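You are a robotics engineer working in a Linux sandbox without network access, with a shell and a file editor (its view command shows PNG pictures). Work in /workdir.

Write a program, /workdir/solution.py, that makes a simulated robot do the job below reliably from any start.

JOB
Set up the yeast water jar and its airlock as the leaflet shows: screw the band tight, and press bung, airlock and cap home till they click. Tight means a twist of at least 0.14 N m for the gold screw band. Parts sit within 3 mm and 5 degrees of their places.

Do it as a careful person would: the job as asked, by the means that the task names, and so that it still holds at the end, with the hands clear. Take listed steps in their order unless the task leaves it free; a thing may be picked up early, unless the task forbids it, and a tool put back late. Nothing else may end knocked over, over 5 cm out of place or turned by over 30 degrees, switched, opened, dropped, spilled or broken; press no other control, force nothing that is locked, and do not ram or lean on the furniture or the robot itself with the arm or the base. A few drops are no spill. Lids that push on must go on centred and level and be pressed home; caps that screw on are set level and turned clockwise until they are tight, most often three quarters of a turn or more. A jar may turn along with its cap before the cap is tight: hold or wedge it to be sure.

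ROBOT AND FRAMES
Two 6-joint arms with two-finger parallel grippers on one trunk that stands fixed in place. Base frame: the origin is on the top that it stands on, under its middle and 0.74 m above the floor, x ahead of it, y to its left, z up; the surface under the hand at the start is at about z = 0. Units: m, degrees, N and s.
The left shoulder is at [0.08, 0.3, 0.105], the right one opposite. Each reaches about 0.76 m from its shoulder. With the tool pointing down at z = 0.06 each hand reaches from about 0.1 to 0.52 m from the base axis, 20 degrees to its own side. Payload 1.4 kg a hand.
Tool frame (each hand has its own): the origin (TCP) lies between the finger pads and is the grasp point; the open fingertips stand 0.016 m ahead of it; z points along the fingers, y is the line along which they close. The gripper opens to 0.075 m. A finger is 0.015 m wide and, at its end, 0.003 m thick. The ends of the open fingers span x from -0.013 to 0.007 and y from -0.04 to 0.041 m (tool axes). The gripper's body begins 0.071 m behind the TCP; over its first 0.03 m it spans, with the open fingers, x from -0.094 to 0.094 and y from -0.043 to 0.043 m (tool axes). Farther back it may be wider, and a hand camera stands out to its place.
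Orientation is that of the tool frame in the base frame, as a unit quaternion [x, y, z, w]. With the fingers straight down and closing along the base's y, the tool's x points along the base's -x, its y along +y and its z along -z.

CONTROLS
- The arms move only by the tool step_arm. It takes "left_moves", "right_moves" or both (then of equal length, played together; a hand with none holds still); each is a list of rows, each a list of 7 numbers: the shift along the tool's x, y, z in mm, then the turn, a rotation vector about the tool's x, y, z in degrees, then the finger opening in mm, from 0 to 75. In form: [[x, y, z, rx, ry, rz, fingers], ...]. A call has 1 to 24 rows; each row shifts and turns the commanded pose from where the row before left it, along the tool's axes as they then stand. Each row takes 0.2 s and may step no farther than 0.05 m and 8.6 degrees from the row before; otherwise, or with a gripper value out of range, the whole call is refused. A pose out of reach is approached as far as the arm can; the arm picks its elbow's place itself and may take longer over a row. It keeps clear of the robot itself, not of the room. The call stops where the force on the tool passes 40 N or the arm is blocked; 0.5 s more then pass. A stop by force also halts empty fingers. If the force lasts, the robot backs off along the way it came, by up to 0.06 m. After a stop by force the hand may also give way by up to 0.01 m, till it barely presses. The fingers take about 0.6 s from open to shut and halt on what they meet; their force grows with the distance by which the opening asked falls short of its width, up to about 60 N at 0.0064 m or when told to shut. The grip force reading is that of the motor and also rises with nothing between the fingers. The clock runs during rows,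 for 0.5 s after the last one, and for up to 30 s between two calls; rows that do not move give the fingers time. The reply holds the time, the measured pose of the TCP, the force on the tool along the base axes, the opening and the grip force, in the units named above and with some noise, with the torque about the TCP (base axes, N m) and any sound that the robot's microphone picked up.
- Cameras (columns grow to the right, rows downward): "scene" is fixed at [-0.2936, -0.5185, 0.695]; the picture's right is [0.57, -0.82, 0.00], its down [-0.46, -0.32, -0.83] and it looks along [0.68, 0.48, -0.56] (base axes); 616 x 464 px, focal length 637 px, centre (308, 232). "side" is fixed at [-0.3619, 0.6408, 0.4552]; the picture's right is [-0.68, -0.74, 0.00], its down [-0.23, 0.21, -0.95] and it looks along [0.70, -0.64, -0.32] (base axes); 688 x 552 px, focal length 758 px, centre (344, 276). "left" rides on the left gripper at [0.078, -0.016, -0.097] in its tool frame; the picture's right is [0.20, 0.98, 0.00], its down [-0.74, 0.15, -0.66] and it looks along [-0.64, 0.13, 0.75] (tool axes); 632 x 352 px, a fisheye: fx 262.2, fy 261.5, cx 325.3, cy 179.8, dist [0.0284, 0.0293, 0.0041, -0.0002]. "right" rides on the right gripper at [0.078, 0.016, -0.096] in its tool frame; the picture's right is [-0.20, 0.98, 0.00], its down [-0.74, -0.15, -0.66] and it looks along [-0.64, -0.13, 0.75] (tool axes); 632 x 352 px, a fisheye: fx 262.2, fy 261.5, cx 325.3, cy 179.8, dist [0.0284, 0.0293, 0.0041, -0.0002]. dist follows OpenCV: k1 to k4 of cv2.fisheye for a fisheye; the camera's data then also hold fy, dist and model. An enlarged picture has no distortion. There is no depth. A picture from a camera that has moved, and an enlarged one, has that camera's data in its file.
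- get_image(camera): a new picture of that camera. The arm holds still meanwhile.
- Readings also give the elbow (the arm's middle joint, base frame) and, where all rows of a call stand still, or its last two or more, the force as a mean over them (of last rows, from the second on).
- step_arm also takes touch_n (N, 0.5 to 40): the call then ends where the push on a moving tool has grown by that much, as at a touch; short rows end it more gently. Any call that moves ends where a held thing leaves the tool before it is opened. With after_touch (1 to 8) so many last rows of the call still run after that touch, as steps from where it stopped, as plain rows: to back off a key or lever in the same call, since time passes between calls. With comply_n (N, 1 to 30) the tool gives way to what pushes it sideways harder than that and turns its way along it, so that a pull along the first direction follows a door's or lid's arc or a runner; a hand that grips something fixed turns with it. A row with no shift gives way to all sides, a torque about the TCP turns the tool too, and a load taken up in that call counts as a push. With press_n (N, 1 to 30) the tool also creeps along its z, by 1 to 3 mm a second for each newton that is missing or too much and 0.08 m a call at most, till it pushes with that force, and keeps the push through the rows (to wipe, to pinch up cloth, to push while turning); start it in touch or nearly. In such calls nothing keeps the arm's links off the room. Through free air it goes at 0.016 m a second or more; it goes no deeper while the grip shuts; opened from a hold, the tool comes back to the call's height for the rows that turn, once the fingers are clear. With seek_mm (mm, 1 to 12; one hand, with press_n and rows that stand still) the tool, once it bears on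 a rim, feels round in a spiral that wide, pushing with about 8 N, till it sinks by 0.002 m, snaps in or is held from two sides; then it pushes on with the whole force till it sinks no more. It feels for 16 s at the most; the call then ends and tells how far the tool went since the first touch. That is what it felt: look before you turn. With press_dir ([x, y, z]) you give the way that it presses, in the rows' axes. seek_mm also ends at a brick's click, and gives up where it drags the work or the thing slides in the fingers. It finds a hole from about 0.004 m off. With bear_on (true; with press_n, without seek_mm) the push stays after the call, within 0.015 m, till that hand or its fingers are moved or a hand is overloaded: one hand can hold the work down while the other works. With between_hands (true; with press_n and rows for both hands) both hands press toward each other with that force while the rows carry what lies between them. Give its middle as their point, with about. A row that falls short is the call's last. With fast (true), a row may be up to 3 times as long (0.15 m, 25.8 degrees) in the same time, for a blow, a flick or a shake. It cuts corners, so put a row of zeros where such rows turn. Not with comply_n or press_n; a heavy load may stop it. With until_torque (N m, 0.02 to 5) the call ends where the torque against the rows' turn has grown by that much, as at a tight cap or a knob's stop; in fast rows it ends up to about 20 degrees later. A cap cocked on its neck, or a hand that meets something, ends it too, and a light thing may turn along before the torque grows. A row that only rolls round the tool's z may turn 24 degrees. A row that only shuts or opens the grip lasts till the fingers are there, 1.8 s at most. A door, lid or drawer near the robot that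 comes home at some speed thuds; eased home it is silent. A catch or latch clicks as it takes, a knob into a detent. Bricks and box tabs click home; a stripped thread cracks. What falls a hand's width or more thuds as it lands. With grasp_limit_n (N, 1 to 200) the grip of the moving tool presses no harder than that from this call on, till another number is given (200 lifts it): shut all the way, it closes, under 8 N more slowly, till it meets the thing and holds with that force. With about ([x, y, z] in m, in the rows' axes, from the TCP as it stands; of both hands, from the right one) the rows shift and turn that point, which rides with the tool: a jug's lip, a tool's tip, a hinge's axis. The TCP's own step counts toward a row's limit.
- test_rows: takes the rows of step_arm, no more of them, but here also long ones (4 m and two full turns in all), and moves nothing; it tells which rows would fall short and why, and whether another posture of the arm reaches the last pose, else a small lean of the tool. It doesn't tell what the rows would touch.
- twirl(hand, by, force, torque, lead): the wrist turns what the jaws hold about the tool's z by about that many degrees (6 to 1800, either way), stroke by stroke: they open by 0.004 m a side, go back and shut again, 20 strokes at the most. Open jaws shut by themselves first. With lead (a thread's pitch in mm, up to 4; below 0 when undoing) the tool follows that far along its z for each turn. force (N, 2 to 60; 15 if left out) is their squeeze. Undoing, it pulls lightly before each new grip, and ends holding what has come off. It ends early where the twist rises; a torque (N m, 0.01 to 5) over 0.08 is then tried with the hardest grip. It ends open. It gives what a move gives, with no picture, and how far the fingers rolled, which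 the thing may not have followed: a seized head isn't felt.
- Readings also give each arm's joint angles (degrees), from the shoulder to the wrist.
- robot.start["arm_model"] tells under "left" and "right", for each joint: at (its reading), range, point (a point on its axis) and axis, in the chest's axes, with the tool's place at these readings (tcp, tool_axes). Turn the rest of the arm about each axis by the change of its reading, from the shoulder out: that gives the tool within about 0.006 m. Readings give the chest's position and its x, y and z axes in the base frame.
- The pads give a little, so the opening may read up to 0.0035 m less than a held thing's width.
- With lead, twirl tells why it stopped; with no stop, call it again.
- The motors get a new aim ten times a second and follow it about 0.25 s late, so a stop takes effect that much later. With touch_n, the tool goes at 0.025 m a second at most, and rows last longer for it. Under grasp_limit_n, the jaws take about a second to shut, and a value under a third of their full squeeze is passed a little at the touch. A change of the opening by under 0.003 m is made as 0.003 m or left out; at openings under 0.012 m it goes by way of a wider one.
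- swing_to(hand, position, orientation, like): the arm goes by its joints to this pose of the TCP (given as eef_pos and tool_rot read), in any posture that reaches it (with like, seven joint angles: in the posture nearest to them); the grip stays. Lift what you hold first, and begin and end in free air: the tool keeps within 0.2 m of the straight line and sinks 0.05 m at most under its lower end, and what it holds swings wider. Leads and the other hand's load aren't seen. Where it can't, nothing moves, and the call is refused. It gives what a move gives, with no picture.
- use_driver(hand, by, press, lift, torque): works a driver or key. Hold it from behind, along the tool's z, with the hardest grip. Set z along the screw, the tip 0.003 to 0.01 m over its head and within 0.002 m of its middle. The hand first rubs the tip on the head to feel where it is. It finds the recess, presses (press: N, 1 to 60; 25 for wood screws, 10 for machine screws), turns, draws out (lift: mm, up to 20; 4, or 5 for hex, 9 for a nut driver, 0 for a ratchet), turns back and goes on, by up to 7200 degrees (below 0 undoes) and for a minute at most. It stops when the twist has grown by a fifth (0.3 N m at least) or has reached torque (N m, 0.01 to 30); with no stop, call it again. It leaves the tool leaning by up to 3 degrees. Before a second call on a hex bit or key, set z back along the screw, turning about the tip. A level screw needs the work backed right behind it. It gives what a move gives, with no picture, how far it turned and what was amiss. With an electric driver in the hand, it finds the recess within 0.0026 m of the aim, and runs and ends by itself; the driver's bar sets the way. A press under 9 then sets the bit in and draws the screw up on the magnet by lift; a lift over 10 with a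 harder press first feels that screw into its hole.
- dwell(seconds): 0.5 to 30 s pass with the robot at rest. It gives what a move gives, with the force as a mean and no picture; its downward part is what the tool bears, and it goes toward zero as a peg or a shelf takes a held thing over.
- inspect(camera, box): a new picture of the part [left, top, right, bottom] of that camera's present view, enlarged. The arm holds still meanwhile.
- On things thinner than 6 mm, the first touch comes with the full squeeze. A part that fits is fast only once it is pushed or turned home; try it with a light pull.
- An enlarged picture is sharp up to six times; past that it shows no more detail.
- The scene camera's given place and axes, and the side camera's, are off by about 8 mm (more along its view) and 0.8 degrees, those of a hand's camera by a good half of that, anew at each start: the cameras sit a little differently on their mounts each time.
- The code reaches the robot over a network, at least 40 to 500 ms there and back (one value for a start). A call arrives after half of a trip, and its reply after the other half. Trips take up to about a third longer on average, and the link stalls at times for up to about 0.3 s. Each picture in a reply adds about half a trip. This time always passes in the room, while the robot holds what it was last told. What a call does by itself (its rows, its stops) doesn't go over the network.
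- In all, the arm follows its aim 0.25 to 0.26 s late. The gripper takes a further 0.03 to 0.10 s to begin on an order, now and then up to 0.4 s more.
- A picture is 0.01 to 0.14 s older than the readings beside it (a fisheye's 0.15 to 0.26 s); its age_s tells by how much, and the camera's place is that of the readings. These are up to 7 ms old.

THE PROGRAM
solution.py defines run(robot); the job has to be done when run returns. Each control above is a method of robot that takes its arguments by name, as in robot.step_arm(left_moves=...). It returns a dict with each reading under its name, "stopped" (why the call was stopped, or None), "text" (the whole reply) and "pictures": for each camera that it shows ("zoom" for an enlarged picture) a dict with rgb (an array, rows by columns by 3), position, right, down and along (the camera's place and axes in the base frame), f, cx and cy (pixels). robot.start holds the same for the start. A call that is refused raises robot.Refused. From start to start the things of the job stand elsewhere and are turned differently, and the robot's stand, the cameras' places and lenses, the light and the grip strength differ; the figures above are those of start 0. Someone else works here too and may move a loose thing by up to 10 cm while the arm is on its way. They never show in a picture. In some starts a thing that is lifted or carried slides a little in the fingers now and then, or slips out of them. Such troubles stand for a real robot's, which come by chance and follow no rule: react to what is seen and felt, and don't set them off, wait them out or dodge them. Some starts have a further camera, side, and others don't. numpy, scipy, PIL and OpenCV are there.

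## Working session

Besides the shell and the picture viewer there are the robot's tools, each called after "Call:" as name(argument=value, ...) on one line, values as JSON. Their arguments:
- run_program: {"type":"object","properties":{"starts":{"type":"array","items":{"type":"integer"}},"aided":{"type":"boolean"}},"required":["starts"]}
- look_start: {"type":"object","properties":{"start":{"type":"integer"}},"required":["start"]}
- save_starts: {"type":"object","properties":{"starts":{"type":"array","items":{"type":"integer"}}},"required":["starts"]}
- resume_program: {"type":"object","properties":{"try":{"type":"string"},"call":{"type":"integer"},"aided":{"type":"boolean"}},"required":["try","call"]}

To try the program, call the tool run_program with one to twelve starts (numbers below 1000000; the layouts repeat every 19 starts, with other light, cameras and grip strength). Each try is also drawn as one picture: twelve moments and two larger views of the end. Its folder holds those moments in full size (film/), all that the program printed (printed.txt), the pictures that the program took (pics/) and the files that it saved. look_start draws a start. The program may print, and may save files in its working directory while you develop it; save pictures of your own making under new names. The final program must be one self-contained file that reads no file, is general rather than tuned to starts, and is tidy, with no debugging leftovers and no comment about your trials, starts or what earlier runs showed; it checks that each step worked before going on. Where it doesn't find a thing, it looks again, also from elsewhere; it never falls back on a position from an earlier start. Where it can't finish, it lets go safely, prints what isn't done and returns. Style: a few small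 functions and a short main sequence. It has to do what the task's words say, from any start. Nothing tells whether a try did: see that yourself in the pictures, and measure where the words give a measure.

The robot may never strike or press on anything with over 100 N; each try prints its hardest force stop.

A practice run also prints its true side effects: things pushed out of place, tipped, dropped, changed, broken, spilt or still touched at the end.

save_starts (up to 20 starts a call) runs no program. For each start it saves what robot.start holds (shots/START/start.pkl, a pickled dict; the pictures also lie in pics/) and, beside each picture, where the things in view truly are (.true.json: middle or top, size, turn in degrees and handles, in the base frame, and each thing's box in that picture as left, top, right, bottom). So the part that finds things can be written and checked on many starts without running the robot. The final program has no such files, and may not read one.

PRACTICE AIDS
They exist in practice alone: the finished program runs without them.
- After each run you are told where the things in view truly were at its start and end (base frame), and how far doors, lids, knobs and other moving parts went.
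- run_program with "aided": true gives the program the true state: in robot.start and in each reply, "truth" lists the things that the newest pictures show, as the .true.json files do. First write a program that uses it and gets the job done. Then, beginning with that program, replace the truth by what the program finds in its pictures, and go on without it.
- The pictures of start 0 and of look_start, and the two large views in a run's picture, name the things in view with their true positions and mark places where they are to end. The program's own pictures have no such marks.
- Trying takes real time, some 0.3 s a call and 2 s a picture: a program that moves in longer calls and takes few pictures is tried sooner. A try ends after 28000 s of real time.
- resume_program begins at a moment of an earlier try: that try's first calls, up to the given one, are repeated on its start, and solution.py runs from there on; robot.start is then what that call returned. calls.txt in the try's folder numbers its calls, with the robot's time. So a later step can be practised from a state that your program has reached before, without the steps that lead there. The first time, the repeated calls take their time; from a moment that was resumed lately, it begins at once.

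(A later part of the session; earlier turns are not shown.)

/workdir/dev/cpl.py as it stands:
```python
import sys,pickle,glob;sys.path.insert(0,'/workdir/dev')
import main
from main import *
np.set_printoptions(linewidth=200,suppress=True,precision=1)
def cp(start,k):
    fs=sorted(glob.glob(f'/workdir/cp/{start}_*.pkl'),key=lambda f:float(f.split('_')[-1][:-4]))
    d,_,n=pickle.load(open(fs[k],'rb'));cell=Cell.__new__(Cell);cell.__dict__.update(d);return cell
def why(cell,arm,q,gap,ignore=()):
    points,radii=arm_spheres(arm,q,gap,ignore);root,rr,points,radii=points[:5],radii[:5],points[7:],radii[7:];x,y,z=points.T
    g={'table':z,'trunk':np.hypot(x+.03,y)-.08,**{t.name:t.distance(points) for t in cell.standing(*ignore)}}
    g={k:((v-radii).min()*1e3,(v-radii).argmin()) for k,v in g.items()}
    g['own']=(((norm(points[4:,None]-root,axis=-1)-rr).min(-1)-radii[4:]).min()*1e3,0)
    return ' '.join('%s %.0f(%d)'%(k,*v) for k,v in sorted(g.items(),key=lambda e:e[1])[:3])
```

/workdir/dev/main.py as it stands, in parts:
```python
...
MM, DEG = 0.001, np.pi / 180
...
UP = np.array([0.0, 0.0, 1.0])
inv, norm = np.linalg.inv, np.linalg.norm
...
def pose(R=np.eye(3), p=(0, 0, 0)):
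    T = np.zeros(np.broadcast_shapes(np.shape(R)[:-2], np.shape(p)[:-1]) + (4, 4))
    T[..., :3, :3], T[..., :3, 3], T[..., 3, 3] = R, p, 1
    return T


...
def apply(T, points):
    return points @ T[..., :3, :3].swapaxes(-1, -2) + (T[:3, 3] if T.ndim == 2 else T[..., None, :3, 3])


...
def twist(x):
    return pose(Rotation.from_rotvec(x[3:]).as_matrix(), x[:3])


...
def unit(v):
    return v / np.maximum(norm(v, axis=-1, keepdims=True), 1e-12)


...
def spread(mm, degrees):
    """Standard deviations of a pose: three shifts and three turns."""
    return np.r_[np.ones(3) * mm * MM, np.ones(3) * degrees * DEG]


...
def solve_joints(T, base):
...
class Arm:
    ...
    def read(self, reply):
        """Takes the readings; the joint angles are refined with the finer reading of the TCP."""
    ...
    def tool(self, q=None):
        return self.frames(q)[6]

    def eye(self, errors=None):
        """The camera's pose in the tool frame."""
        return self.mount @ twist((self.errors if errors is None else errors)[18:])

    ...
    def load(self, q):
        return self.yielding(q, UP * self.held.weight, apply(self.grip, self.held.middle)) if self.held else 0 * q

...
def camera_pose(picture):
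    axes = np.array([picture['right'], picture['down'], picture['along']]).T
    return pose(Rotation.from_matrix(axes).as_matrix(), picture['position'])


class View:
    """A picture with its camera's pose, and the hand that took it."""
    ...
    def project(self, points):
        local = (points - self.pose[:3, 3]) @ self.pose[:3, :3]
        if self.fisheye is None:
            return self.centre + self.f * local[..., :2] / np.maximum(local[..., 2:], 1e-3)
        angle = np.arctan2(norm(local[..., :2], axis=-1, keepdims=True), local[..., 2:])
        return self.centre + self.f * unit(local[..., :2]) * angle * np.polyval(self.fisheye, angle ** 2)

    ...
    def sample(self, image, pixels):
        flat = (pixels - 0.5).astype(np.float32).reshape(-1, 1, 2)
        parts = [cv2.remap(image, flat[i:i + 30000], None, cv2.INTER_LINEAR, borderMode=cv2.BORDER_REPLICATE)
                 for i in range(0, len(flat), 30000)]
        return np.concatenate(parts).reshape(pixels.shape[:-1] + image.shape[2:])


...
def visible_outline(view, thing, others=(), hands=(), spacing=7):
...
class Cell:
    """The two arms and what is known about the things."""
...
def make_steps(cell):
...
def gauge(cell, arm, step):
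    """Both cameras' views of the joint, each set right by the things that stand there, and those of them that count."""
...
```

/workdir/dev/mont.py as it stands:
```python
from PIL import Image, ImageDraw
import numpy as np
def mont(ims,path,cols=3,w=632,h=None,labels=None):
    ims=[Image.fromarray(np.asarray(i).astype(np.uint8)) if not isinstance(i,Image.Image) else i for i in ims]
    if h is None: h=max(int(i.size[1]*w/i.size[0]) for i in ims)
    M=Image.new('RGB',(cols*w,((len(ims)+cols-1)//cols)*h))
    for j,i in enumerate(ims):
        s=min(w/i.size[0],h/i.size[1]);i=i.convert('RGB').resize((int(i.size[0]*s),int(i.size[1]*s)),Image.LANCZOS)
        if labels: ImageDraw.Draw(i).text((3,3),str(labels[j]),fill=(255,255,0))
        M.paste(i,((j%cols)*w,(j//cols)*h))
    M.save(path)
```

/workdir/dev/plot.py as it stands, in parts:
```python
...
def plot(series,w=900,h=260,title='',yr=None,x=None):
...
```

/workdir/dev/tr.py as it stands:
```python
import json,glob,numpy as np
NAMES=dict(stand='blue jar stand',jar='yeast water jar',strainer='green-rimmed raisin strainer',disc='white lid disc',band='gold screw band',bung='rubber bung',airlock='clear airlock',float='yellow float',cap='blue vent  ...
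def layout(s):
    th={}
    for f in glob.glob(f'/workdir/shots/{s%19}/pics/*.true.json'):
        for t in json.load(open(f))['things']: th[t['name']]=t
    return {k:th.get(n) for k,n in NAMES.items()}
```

View /tmp/m.png

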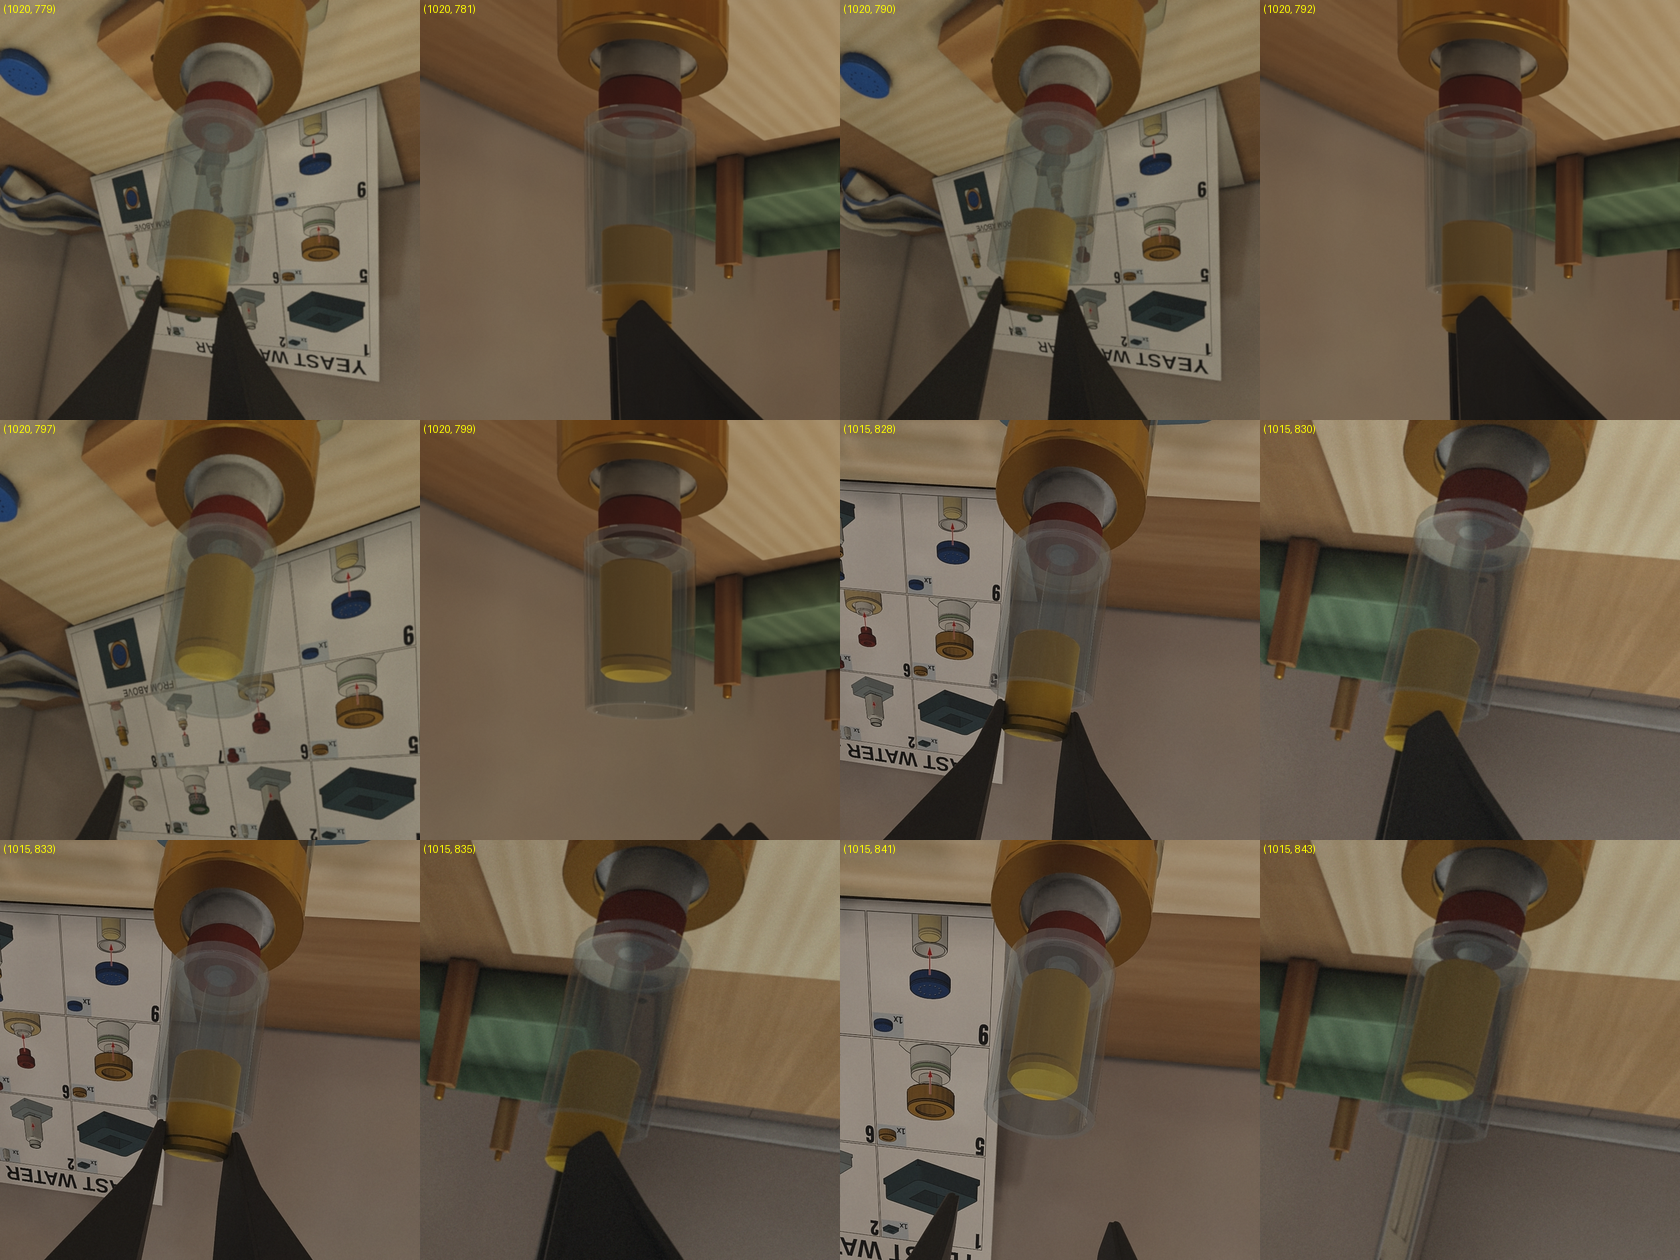

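```bash
cd /workdir/dev; python3 - <<'E'
from mont import mont
from PIL import Image
mont([Image.open('/workdir/runs/032_start156/show%d.jpg'%e) for e in (38,41,42)],'/tmp/m.png',cols=1,w=1264,h=632)
E
ls ../cp | wc -l; ls ../cp | sed 's/_.*//' | uniq -c | tr '\n' ' '
```

```text
346
      1 100       1 101       1 102       1 103       1 104       1 105       1 106       1 107       1 108       1 109       1 110       1 111       1 112       1 115       6 119       8 134       8 135       8 136       5 137       8 138       8 139       8 140       4 142       7 144       8 147       8 150       7 151       8 152       8 153       8 156       5 160       8 161       8 162       8 163       8 164       8 165       8 167       8 168       8 170       8 171       8 173       8 174       8 175       8 176       8 177       1 178       8 179       8 185       8 187       8 188       1 189       8 191       8 193       8 195       8 202       8 204      20 57       1 96       1 97       1 98       1 99 
```

View /tmp/m.png

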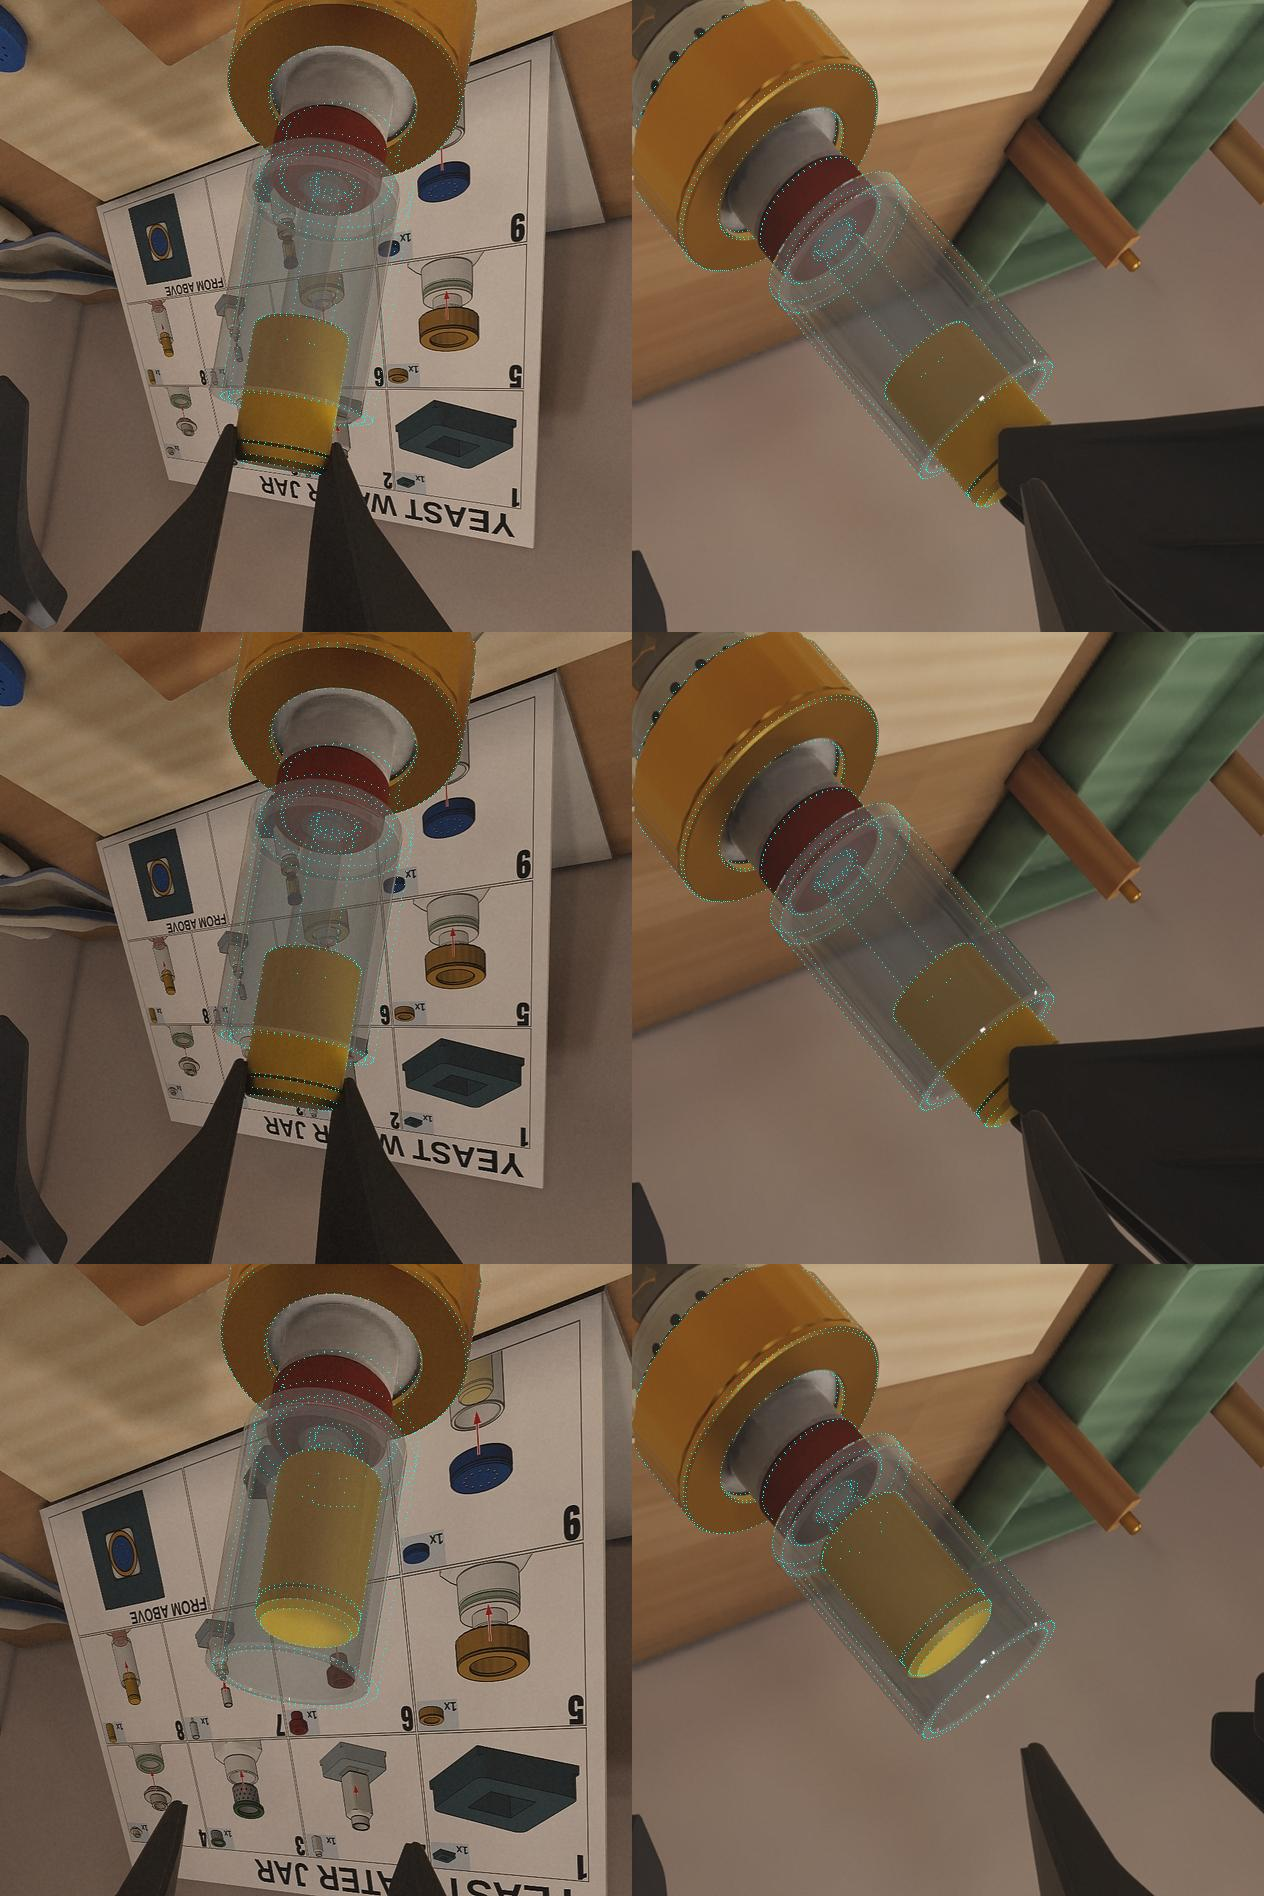

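```bash
cd /workdir/dev; sed -n 18,70p ../src/g_place.py; cat > gs.py <<'E'
"""the gauge views of the float and cap steps, rebuilt from logged runs"""
from cpl import *
import re,json,os,cv2
from PIL import Image
def nums(s): return np.array(list(map(float,re.findall(r'-?\d+\.?\d*(?:e-?\d+)?',s))))
def cases(d,parts=('float','cap')):
    L=open(d+'/log.txt').read().splitlines();start=d.split('start')[1]
    pics=sorted(glob.glob(d+'/pics/*_zoom.png'),key=lambda f:int(os.path.basename(f).split('_')[0]))
    calls=[l.split() for l in open(d+'/calls.txt') if 'inspect' in l]
    assert len(calls)==len(pics)
    out=[]
    for name in parts:
        at=[i for i,l in enumerate(L) if l.startswith('CHECKPOINT '+name)]
        if not at: continue
        t=float(L[at[0]].split()[-1]);f='/workdir/cp/%s_%.2f.pkl'%(start,t)
        if not os.path.exists(f): continue
        k=sum(float(c[1])<=t for c in calls);pair=[]
        for i in range(at[0]+1,len(L)):
            l=L[i]
            if l.startswith(('CHECKPOINT','TROUBLE','spot')): break
            if l.startswith('pregrasp'): k+=1
            if l.startswith(' gauge'): pair.append((l.split()[1],pics[k],nums(l.split('[')[1].split(']')[0])));k+=1
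            if l.startswith(' refine'):
                held=not any(x.startswith('check') for x in L[i+1:i+3])
                out.append(dict(run=d,cp=f,name=name,pair=pair,on=nums(l.split('on base')[1]),held=held));pair=[]
    return out
def rebuild(c):
    d,_,n=pickle.load(open(c['cp'],'rb'));cell=Cell.__new__(Cell);cell.__dict__.update(d)
    step=[s for s in make_steps(cell) if s.part.name==c['name']][0]
    step.part.pose=step.base.pose@twist(c['on']*spread(1,1));views=[]
    for j,(side,f,shift) in enumerate(c['pair']):
        a=cell.arms[side=='right'];pic=json.load(open(f[:-3]+'json'));pic['rgb']=np.array(Image.open(f).convert('RGB'))
        a.q,a.slack=solve_joints(camera_pose(pic)@inv(a.mount),a.base),np.zeros(6)
        a.gap=(step.width if c['held'] else step.width+.016) if j==0 else .075
        views.append(View(pic,a.tool()@a.eye(),a));views[-1].f_=f
    for v in views: v.arm.look=lambda *a,v=v:v
    return cell,step,views
def draw(v,things,others=(),hands=(),scale=1,spacing=6):
    im=cv2.resize(v.rgb,None,fx=scale,fy=scale,interpolation=cv2.INTER_CUBIC).copy()
    for t in things:
        P,_=visible_outline(v,t,[*things,*others],hands,spacing)
        for p in (v.project(apply(t.pose,P))*scale).astype(int): im[p[1],p[0]]=(0,255,255)
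    return im
RUNS=sorted(glob.glob('/workdir/runs/03[234]_*'))
if __name__=='__main__':
    for d in RUNS:
        C=cases(d);print(d[14:],len(C),[np.round(p[2]).tolist() for p in C[2]['pair']] if len(C)>2 else '')
E
python3 gs.py
```

```text
def gauge(cell, arm, step):
    """Both cameras' views of the joint, each set right by the things that stand there, and those of them that count."""
    below, above = min(step.entry, 75 * MM), min(step.part.height, 60 * MM)
    point, size = step.over_base(step.entry + (above - below) / 2)[:3, 3], 0.13 if below > 30 * MM else 0.1
    near, firm, hidden, views = cell.stack[-3:], cell.stack[-3:], [*cell.stack, step.part], []
    if cell.bung in cell.stack:         # the disc, with all that is pressed into it, has play under the band
        near, firm = cell.stack[3:], [thing for thing in cell.stack[3:] if thing not in (cell.band, cell.float)]
    for looker in (arm, cell.other(arm)):
        view = looker.look(point, size)
        for things, reach in [(near, 7 * MM), (firm, 3 * MM)]:
            shifts = sideways(view, point, reach, reach / 18)
            votes = sum(edge_votes(view, thing, shifts, 2, hidden, cell.hands())[0] for thing in things)
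            view.pose = shifted(view.pose, -shifts[votes.argmax()])
        share = fit([view], firm, {view: spread(1.5, 0.3)}, hidden, cell.hands(), (6, 4, 3, 2))
        note(' gauge', looker.side, (view.pose - looker.tool() @ looker.eye())[:3, 3] / MM, share)
        views.append(view)
    return views, firm


def refine(cell, step, views, stack):
    """Fits the part, the views and those things under it that have play all together."""
    free = {step.part: spread(3, 3), **{view: spread(1, 0.2) for view in views}}
    free.update({thing: spread([0.2, 0.2, 0.01], [0.01, 0.01, 0.2]) for thing in stack if cell.bung not in stack})
    shares = fit(views, [step.part, *stack], free, cell.stack, cell.hands(), (3, 2, 2))
    note(' refine', shares, 'on base', untwist(inv(step.base.pose) @ step.part.pose) / spread(1, 1))
    SHOW(views, [step.part, *stack], cell)
    if max(share / thing.least for share, thing in zip(shares[1:], stack)) < 0.9:
        raise Trouble(f'the {step.base.name} is not where it was')
    if shares[0] < 0.9 * step.part.least:
        raise Trouble(f'the {step.part.name} is not seen over the {step.base.name}')
    return shares[0]


def measure(cell, arm, step, rough):
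    """Finds where the held part is over its base; rough allows for its having slid in the fingers."""
    part = step.part
    part.pose, part.squash[1] = arm.tool() @ arm.grip, min(1, (arm.gap + 1.5 * MM) / step.width)
    views, stack = gauge(cell, arm, step)
    tool, near = views[0].pose @ inv(arm.eye()), np.arange(-1.5, 1.6, 0.5)
    share = locate(views, part, [part.pose], grid(near, near, near) * MM, 2, spread(3, 3), cell.stack, cell.hands())
    if rough or share < 0.85 * step.share:
        pivot, far, first = tool @ pose(p=step.pad), np.arange(-9, 9.1, 0.6), (share, part.pose)
        poses = pivot @ pose(turn(1, np.arange(-12, 13, 3) * DEG)) @ inv(pivot) @ tool @ arm.grip
        share = locate(views, part, poses, grid(far, near[1::2], far) * MM @ tool[:3, :3].T, 2, spread(3, 3), cell.stack, cell.hands(), 3)
        note(' rough', first[0], share)
        share, part.pose = max(first, (share, part.pose), key=lambda entry: entry[0])
    refine(cell, step, views, stack)
    note(' measure', untwist(inv(arm.tool() @ arm.grip) @ part.pose) / spread(1, 1), arm.gap / MM)
    arm.grip, step.share = inv(arm.tool()) @ part.pose, share


def aligned(arm, step, height):
032_start152 11 [[1.0, -0.0, 1.0], [0.0, -0.0, -1.0]]
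032_start153 13 [[-0.0, -1.0, -0.0], [-1.0, -0.0, -1.0]]
032_start156 14 [[1.0, 1.0, -1.0], [0.0, 0.0, 1.0]]
032_start160 0 
032_start161 12 [[1.0, 0.0, 1.0], [1.0, -0.0, 1.0]]
032_start162 14 [[0.0, 0.0, 1.0], [-0.0, -1.0, 1.0]]
032_start163 12 [[-1.0, -1.0, -1.0], [-2.0, 1.0, -1.0]]
032_start164 15 [[-1.0, -1.0, -1.0], [0.0, 1.0, 2.0]]
032_start165 11 [[-1.0, -1.0, -1.0], [0.0, -0.0, -0.0]]
032_start167 9 [[1.0, -0.0, 2.0], [-0.0, 1.0, 1.0]]
032_start168 13 [[-0.0, -1.0, -1.0], [-0.0, 0.0, 1.0]]
032_start170 13 [[-0.0, 0.0, 1.0], [0.0, -0.0, -0.0]]
033_start171 9 [[0.0, 1.0, -0.0], [2.0, -1.0, 1.0]]
033_start173 0 
033_start174 0 
033_start175 0 
033_start176 0 
033_start177 0 
033_start178 0 
033_start179 13 [[-1.0, -1.0, 1.0], [0.0, -4.0, -1.0]]
033_start185 13 [[1.0, 1.0, 1.0], [-3.0, -2.0, 1.0]]
033_start187 10 [[1.0, -1.0, -1.0], [-0.0, -2.0, 2.0]]
033_start188 9 [[-0.0, -0.0, 0.0], [-1.0, 0.0, 1.0]]
033_start189 0 
034_start173 9 [[-1.0, 0.0, 0.0], [-1.0, -1.0, 1.0]]
034_start174 12 [[1.0, -1.0, -0.0], [-1.0, 1.0, -1.0]]
034_start175 11 [[1.0, 3.0, 1.0], [0.0, 0.0, 1.0]]
034_start176 14 [[0.0, 1.0, 0.0], [1.0, -2.0, 1.0]]
034_start177 5 [[-2.0, 0.0, -0.0], [-2.0, -0.0, 1.0]]
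034_start178 0 
034_start189 0 
034_start191 13 [[1.0, 2.0, -1.0], [0.0, 2.0, 1.0]]
034_start193 11 [[1.0, -1.0, 1.0], [-1.0, 2.0, -1.0]]
034_start195 13 [[1.0, 0.0, 0.0], [-0.0, -2.0, 2.0]]
034_start202 12 [[-2.0, 0.0, -0.0], [-2.0, -3.0, -0.0]]
034_start204 6 [[-0.0, 0.0, 1.0], [0.0, -1.0, 1.0]]
```

```bash
cd /workdir/dev; cat > gs1.py <<'E'
from gs import *
from mont import mont
main.note=lambda *a:0
import matplotlib;matplotlib.use('Agg');import matplotlib.pyplot as plt
def strip(v,T,us,zs):
    eye=apply(inv(T),v.pose[:3,3]);D=norm(eye[:2]);across=unit(np.cross(UP,eye))
    P=(us*D/np.sqrt(D*D-us**2))[None,:,None]*across+zs[:,None,None]*UP
    return v.sample(v.rgb.astype(np.float32)/255,v.project(apply(T,P.reshape(-1,3)))).reshape(len(zs),len(us),3)
if __name__=='__main__':
  us,zs=np.arange(-30,30.1,.2)*MM,np.arange(-25,85,.4)*MM
  ds=[d for d in RUNS if cases(d)][2::3][:8]
  fig,ax=plt.subplots(4,8,figsize=(22,14))
  for j,d in enumerate(ds):
    c=[c for c in cases(d,['float']) if c['held']][-1];cell,step,views=rebuild(c)
    gauge(cell,views[0].arm,step)
    for k,v in enumerate(views):
        S=strip(v,cell.airlock.pose,us,zs)
        ax[2*k,j].imshow(np.clip(S*1.5,0,1),extent=(-30,30,-25,85),origin='lower');ax[2*k,j].set_title(d[14:])
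        m=np.log(S[(zs>.028)&(zs<.068)]+.03)
        a=ax[2*k+1,j];a.plot(us/MM,np.median(m[...,2]-m[...,0],0),'b');g=np.median(m.mean(-1),0);a.plot(us/MM,g-g[0],'k');a.set_ylim(-.7,.4)
        for u in (-19,-17,17,19): a.axvline(u,c='r',lw=.4)
  plt.tight_layout();plt.savefig('/tmp/m.png',dpi=90)
E
python3 gs1.py
```

```text
Traceback (most recent call last):
  File "/workdir/dev/gs1.py", line 4, in <module>
    import matplotlib;matplotlib.use('Agg');import matplotlib.pyplot as plt
    ^^^^^^^^^^^^^^^^^
ModuleNotFoundError: No module named 'matplotlib'
```

View /tmp/m.png

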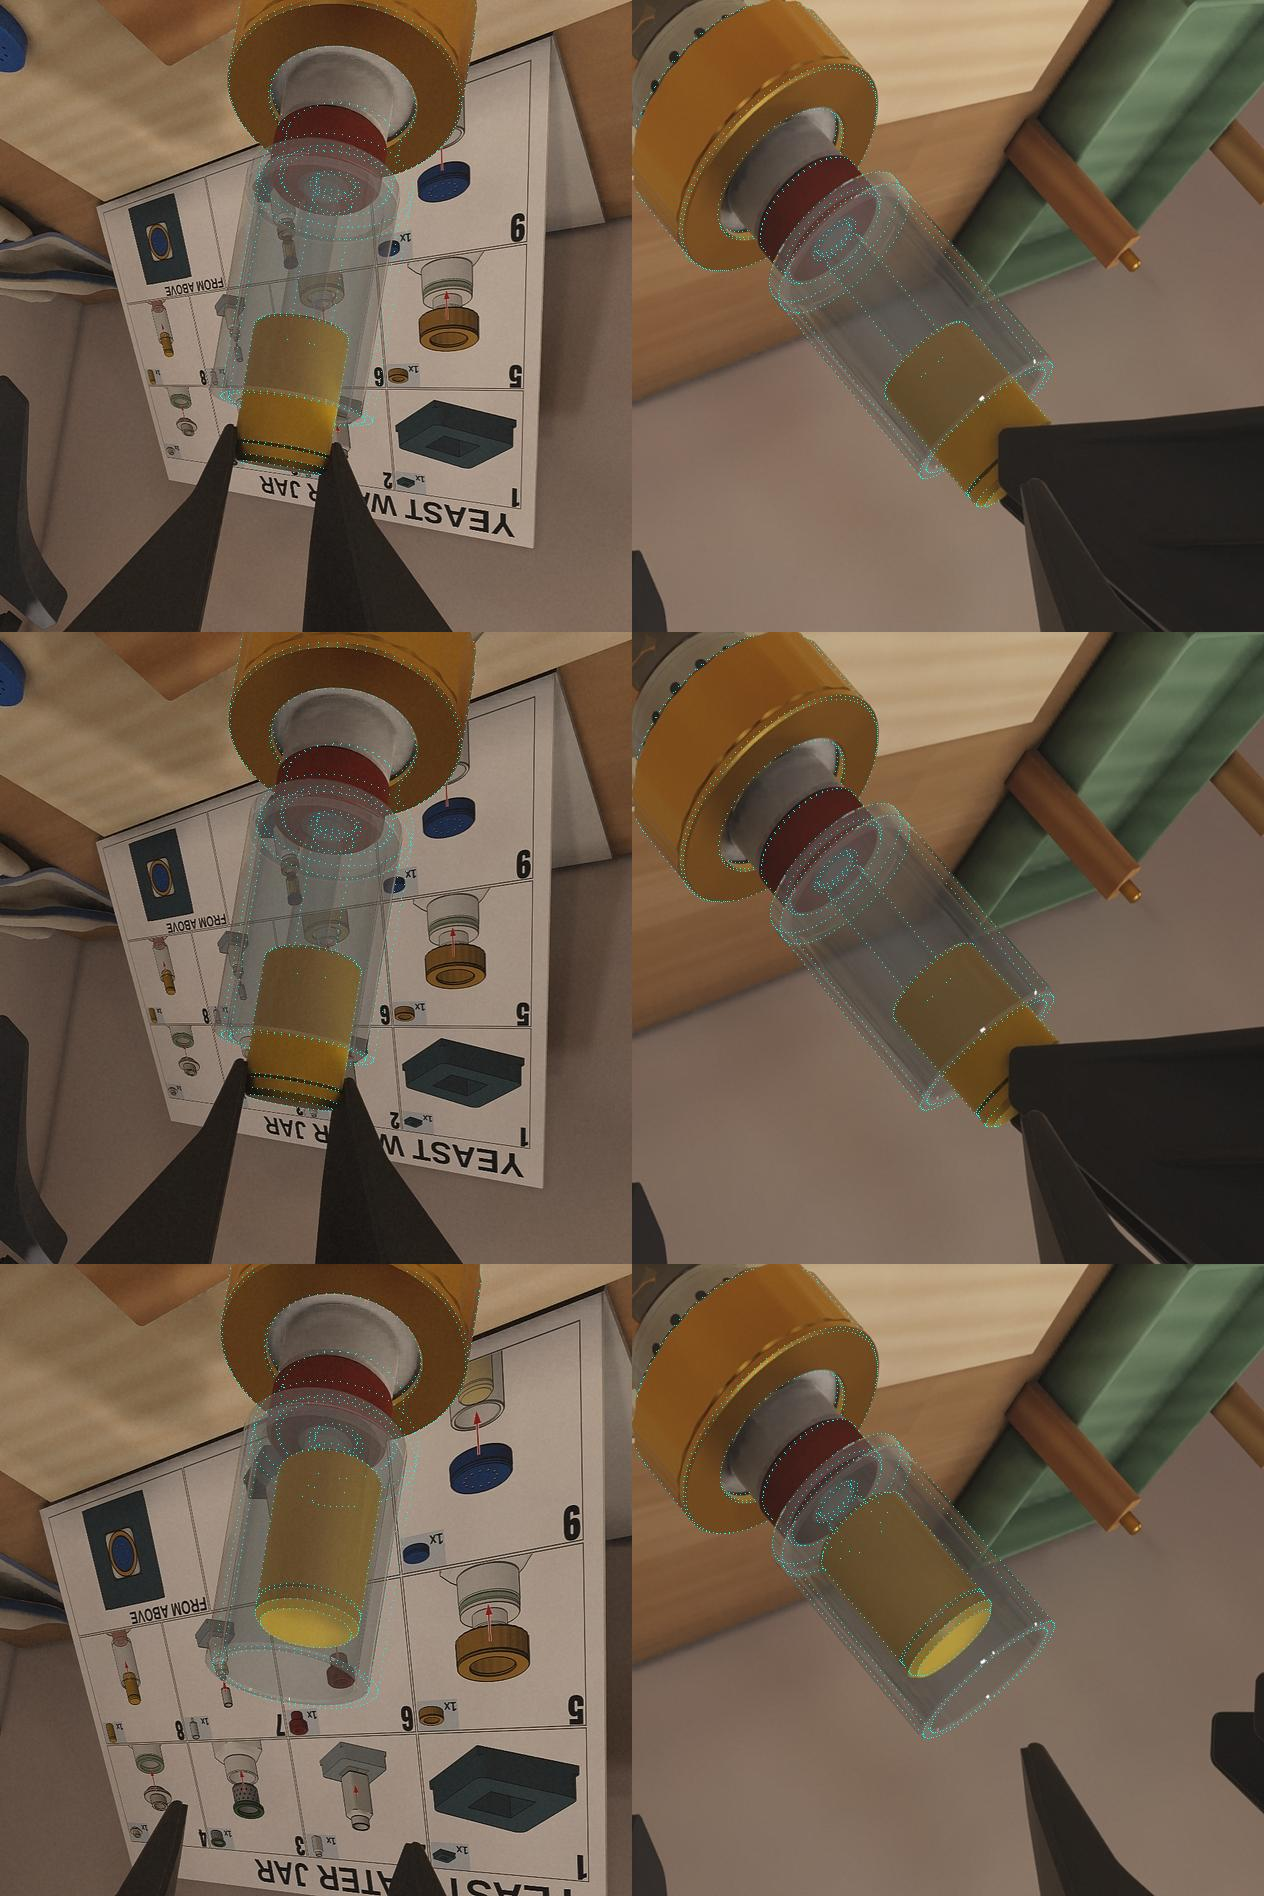

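```bash
cd /workdir/dev; cat > gs1.py <<'E'
from gs import *
from mont import mont
main.note=lambda *a:0
def strip(v,T,us,zs):
    eye=apply(inv(T),v.pose[:3,3]);D=norm(eye[:2]);across=unit(np.cross(UP,eye))
    P=(us*D/np.sqrt(D*D-us**2))[None,:,None]*across+zs[:,None,None]*UP
    return v.sample(v.rgb.astype(np.float32)/255,v.project(apply(T,P.reshape(-1,3)))).reshape(len(zs),len(us),3)
us,zs=np.arange(-26,26.1,.2)*MM,np.arange(-25,85,.4)*MM
def panel(v,T):
    S=strip(v,T,us,zs);top=(np.clip(S*1.5,0,1)*255).astype(np.uint8)[::-1].copy();bot=np.full((170,len(us),3),255,np.uint8)
    m=np.log(S[(zs>.028)&(zs<.068)]+.03);b=np.median(m[...,2]-m[...,0],0);g=np.median(m.mean(-1),0)
    for u in (-19,-17,17,19): x=int(round((u+26)/.2));bot[:,x]=(255,150,150);top[:6,x]=(255,0,0)
    for y,c in ((b-b[15],(0,0,255)),(g-g[15],(0,0,0))): cv2.polylines(bot,[np.c_[np.arange(len(us)),100-250*y].astype(np.int32)],False,c)
    return np.vstack([top,bot])
if __name__=='__main__':
  ds=[d for d in RUNS if cases(d)][2::2][:12];ims=[];lab=[]
  for j,d in enumerate(ds):
    c=[c for c in cases(d,['float']) if c['held']][-1];cell,step,views=rebuild(c)
    gauge(cell,views[0].arm,step)
    for v in views: ims.append(panel(v,cell.airlock.pose));lab.append(d[14:])
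  mont(ims,'/tmp/m.png',cols=6,w=261,labels=lab)
E
python3 gs1.py
```

```text
(no output)
```

View /tmp/m.png

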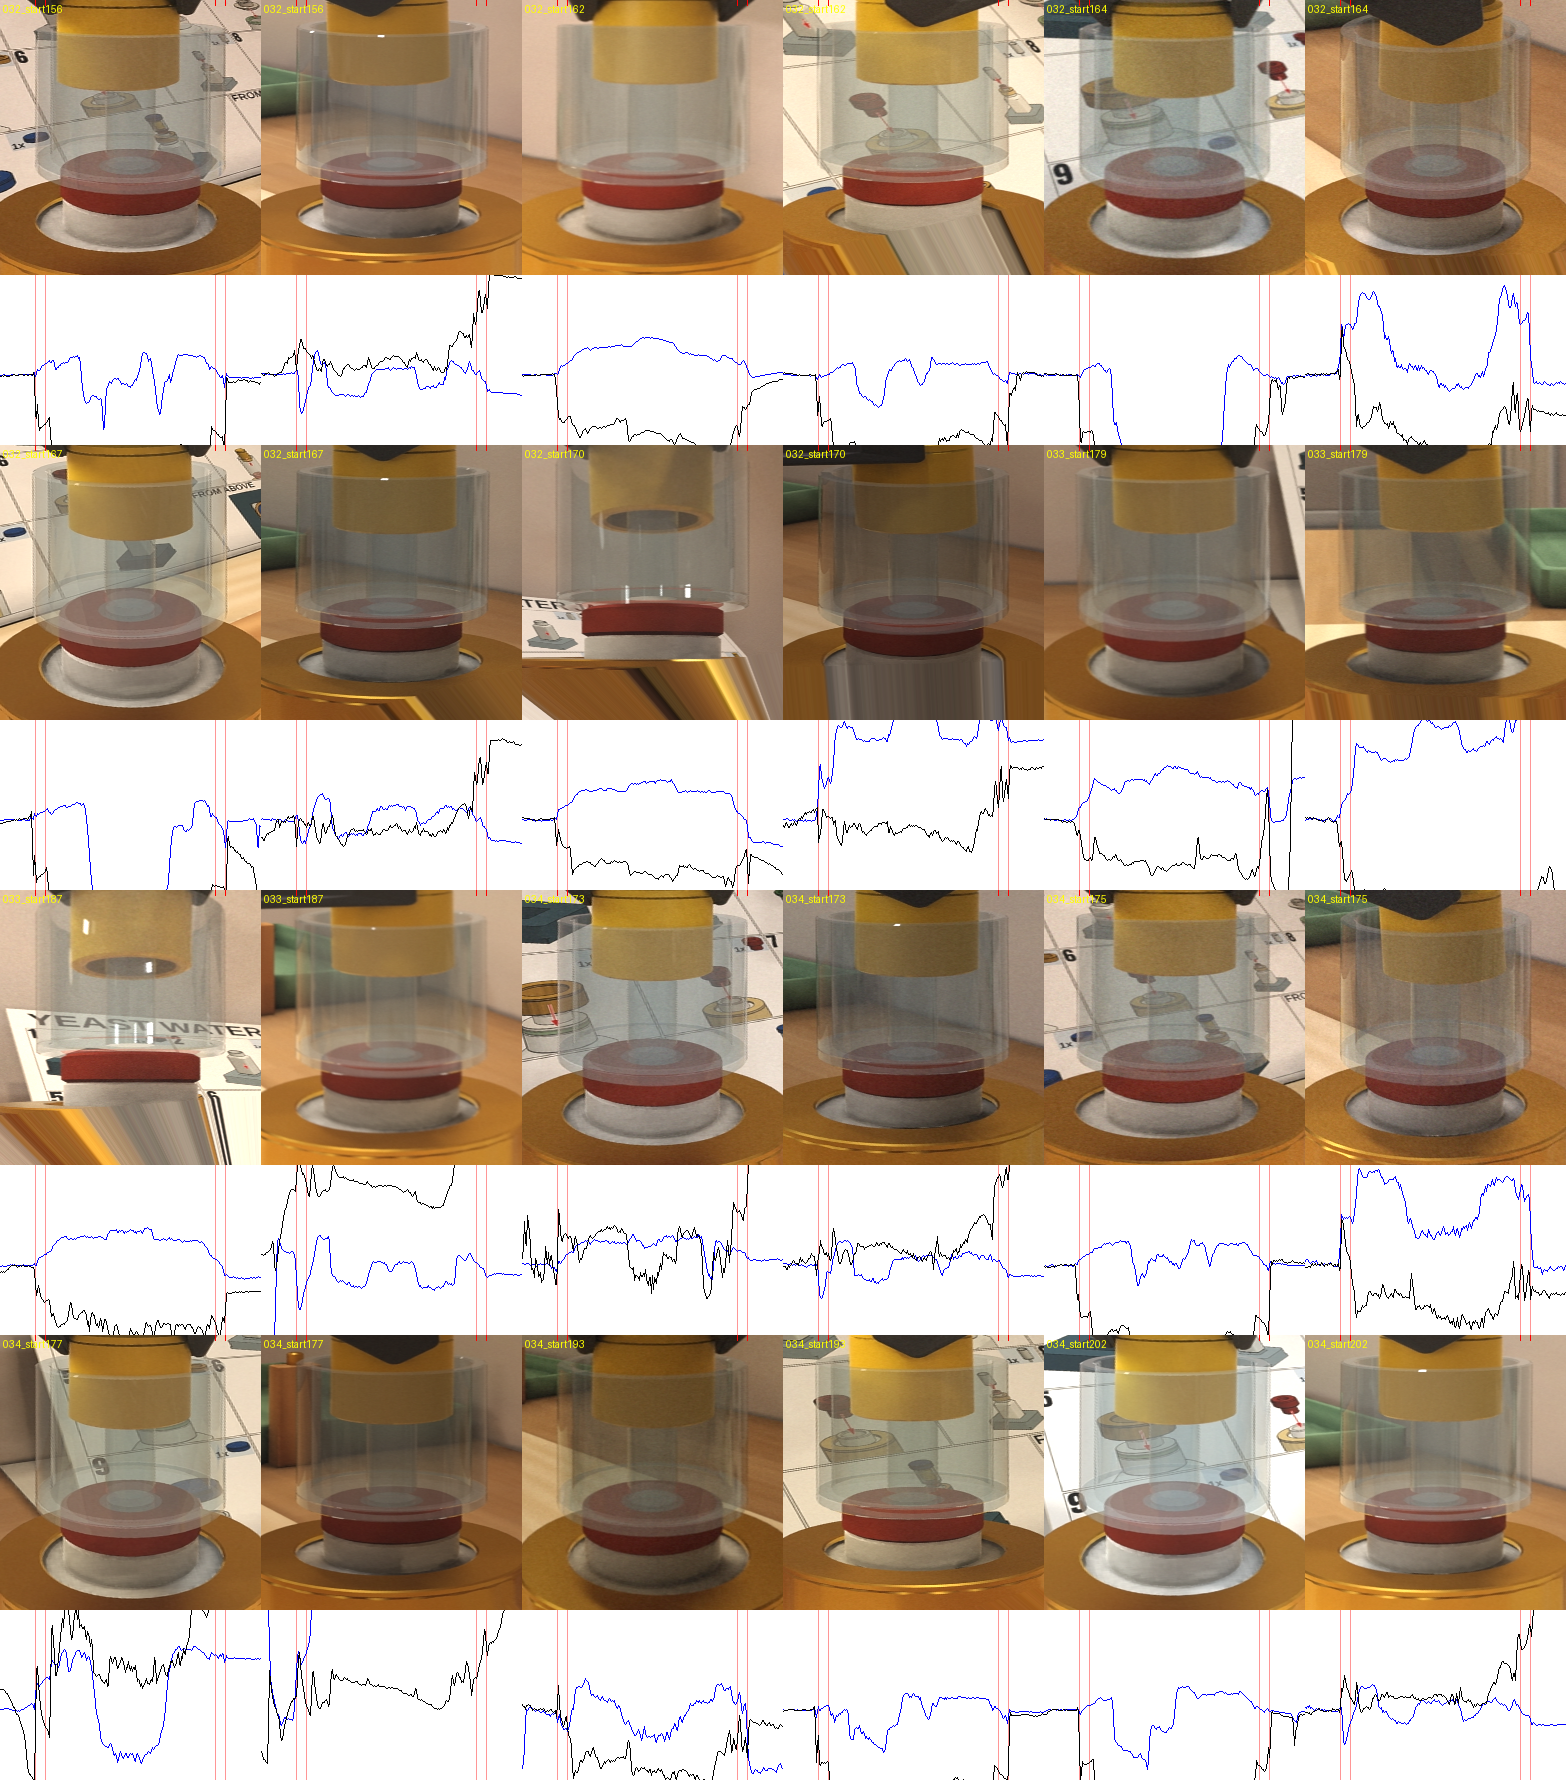

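```bash
cd /workdir; cp dev/wrapper.py solution.py
```

```text
(no output)
```

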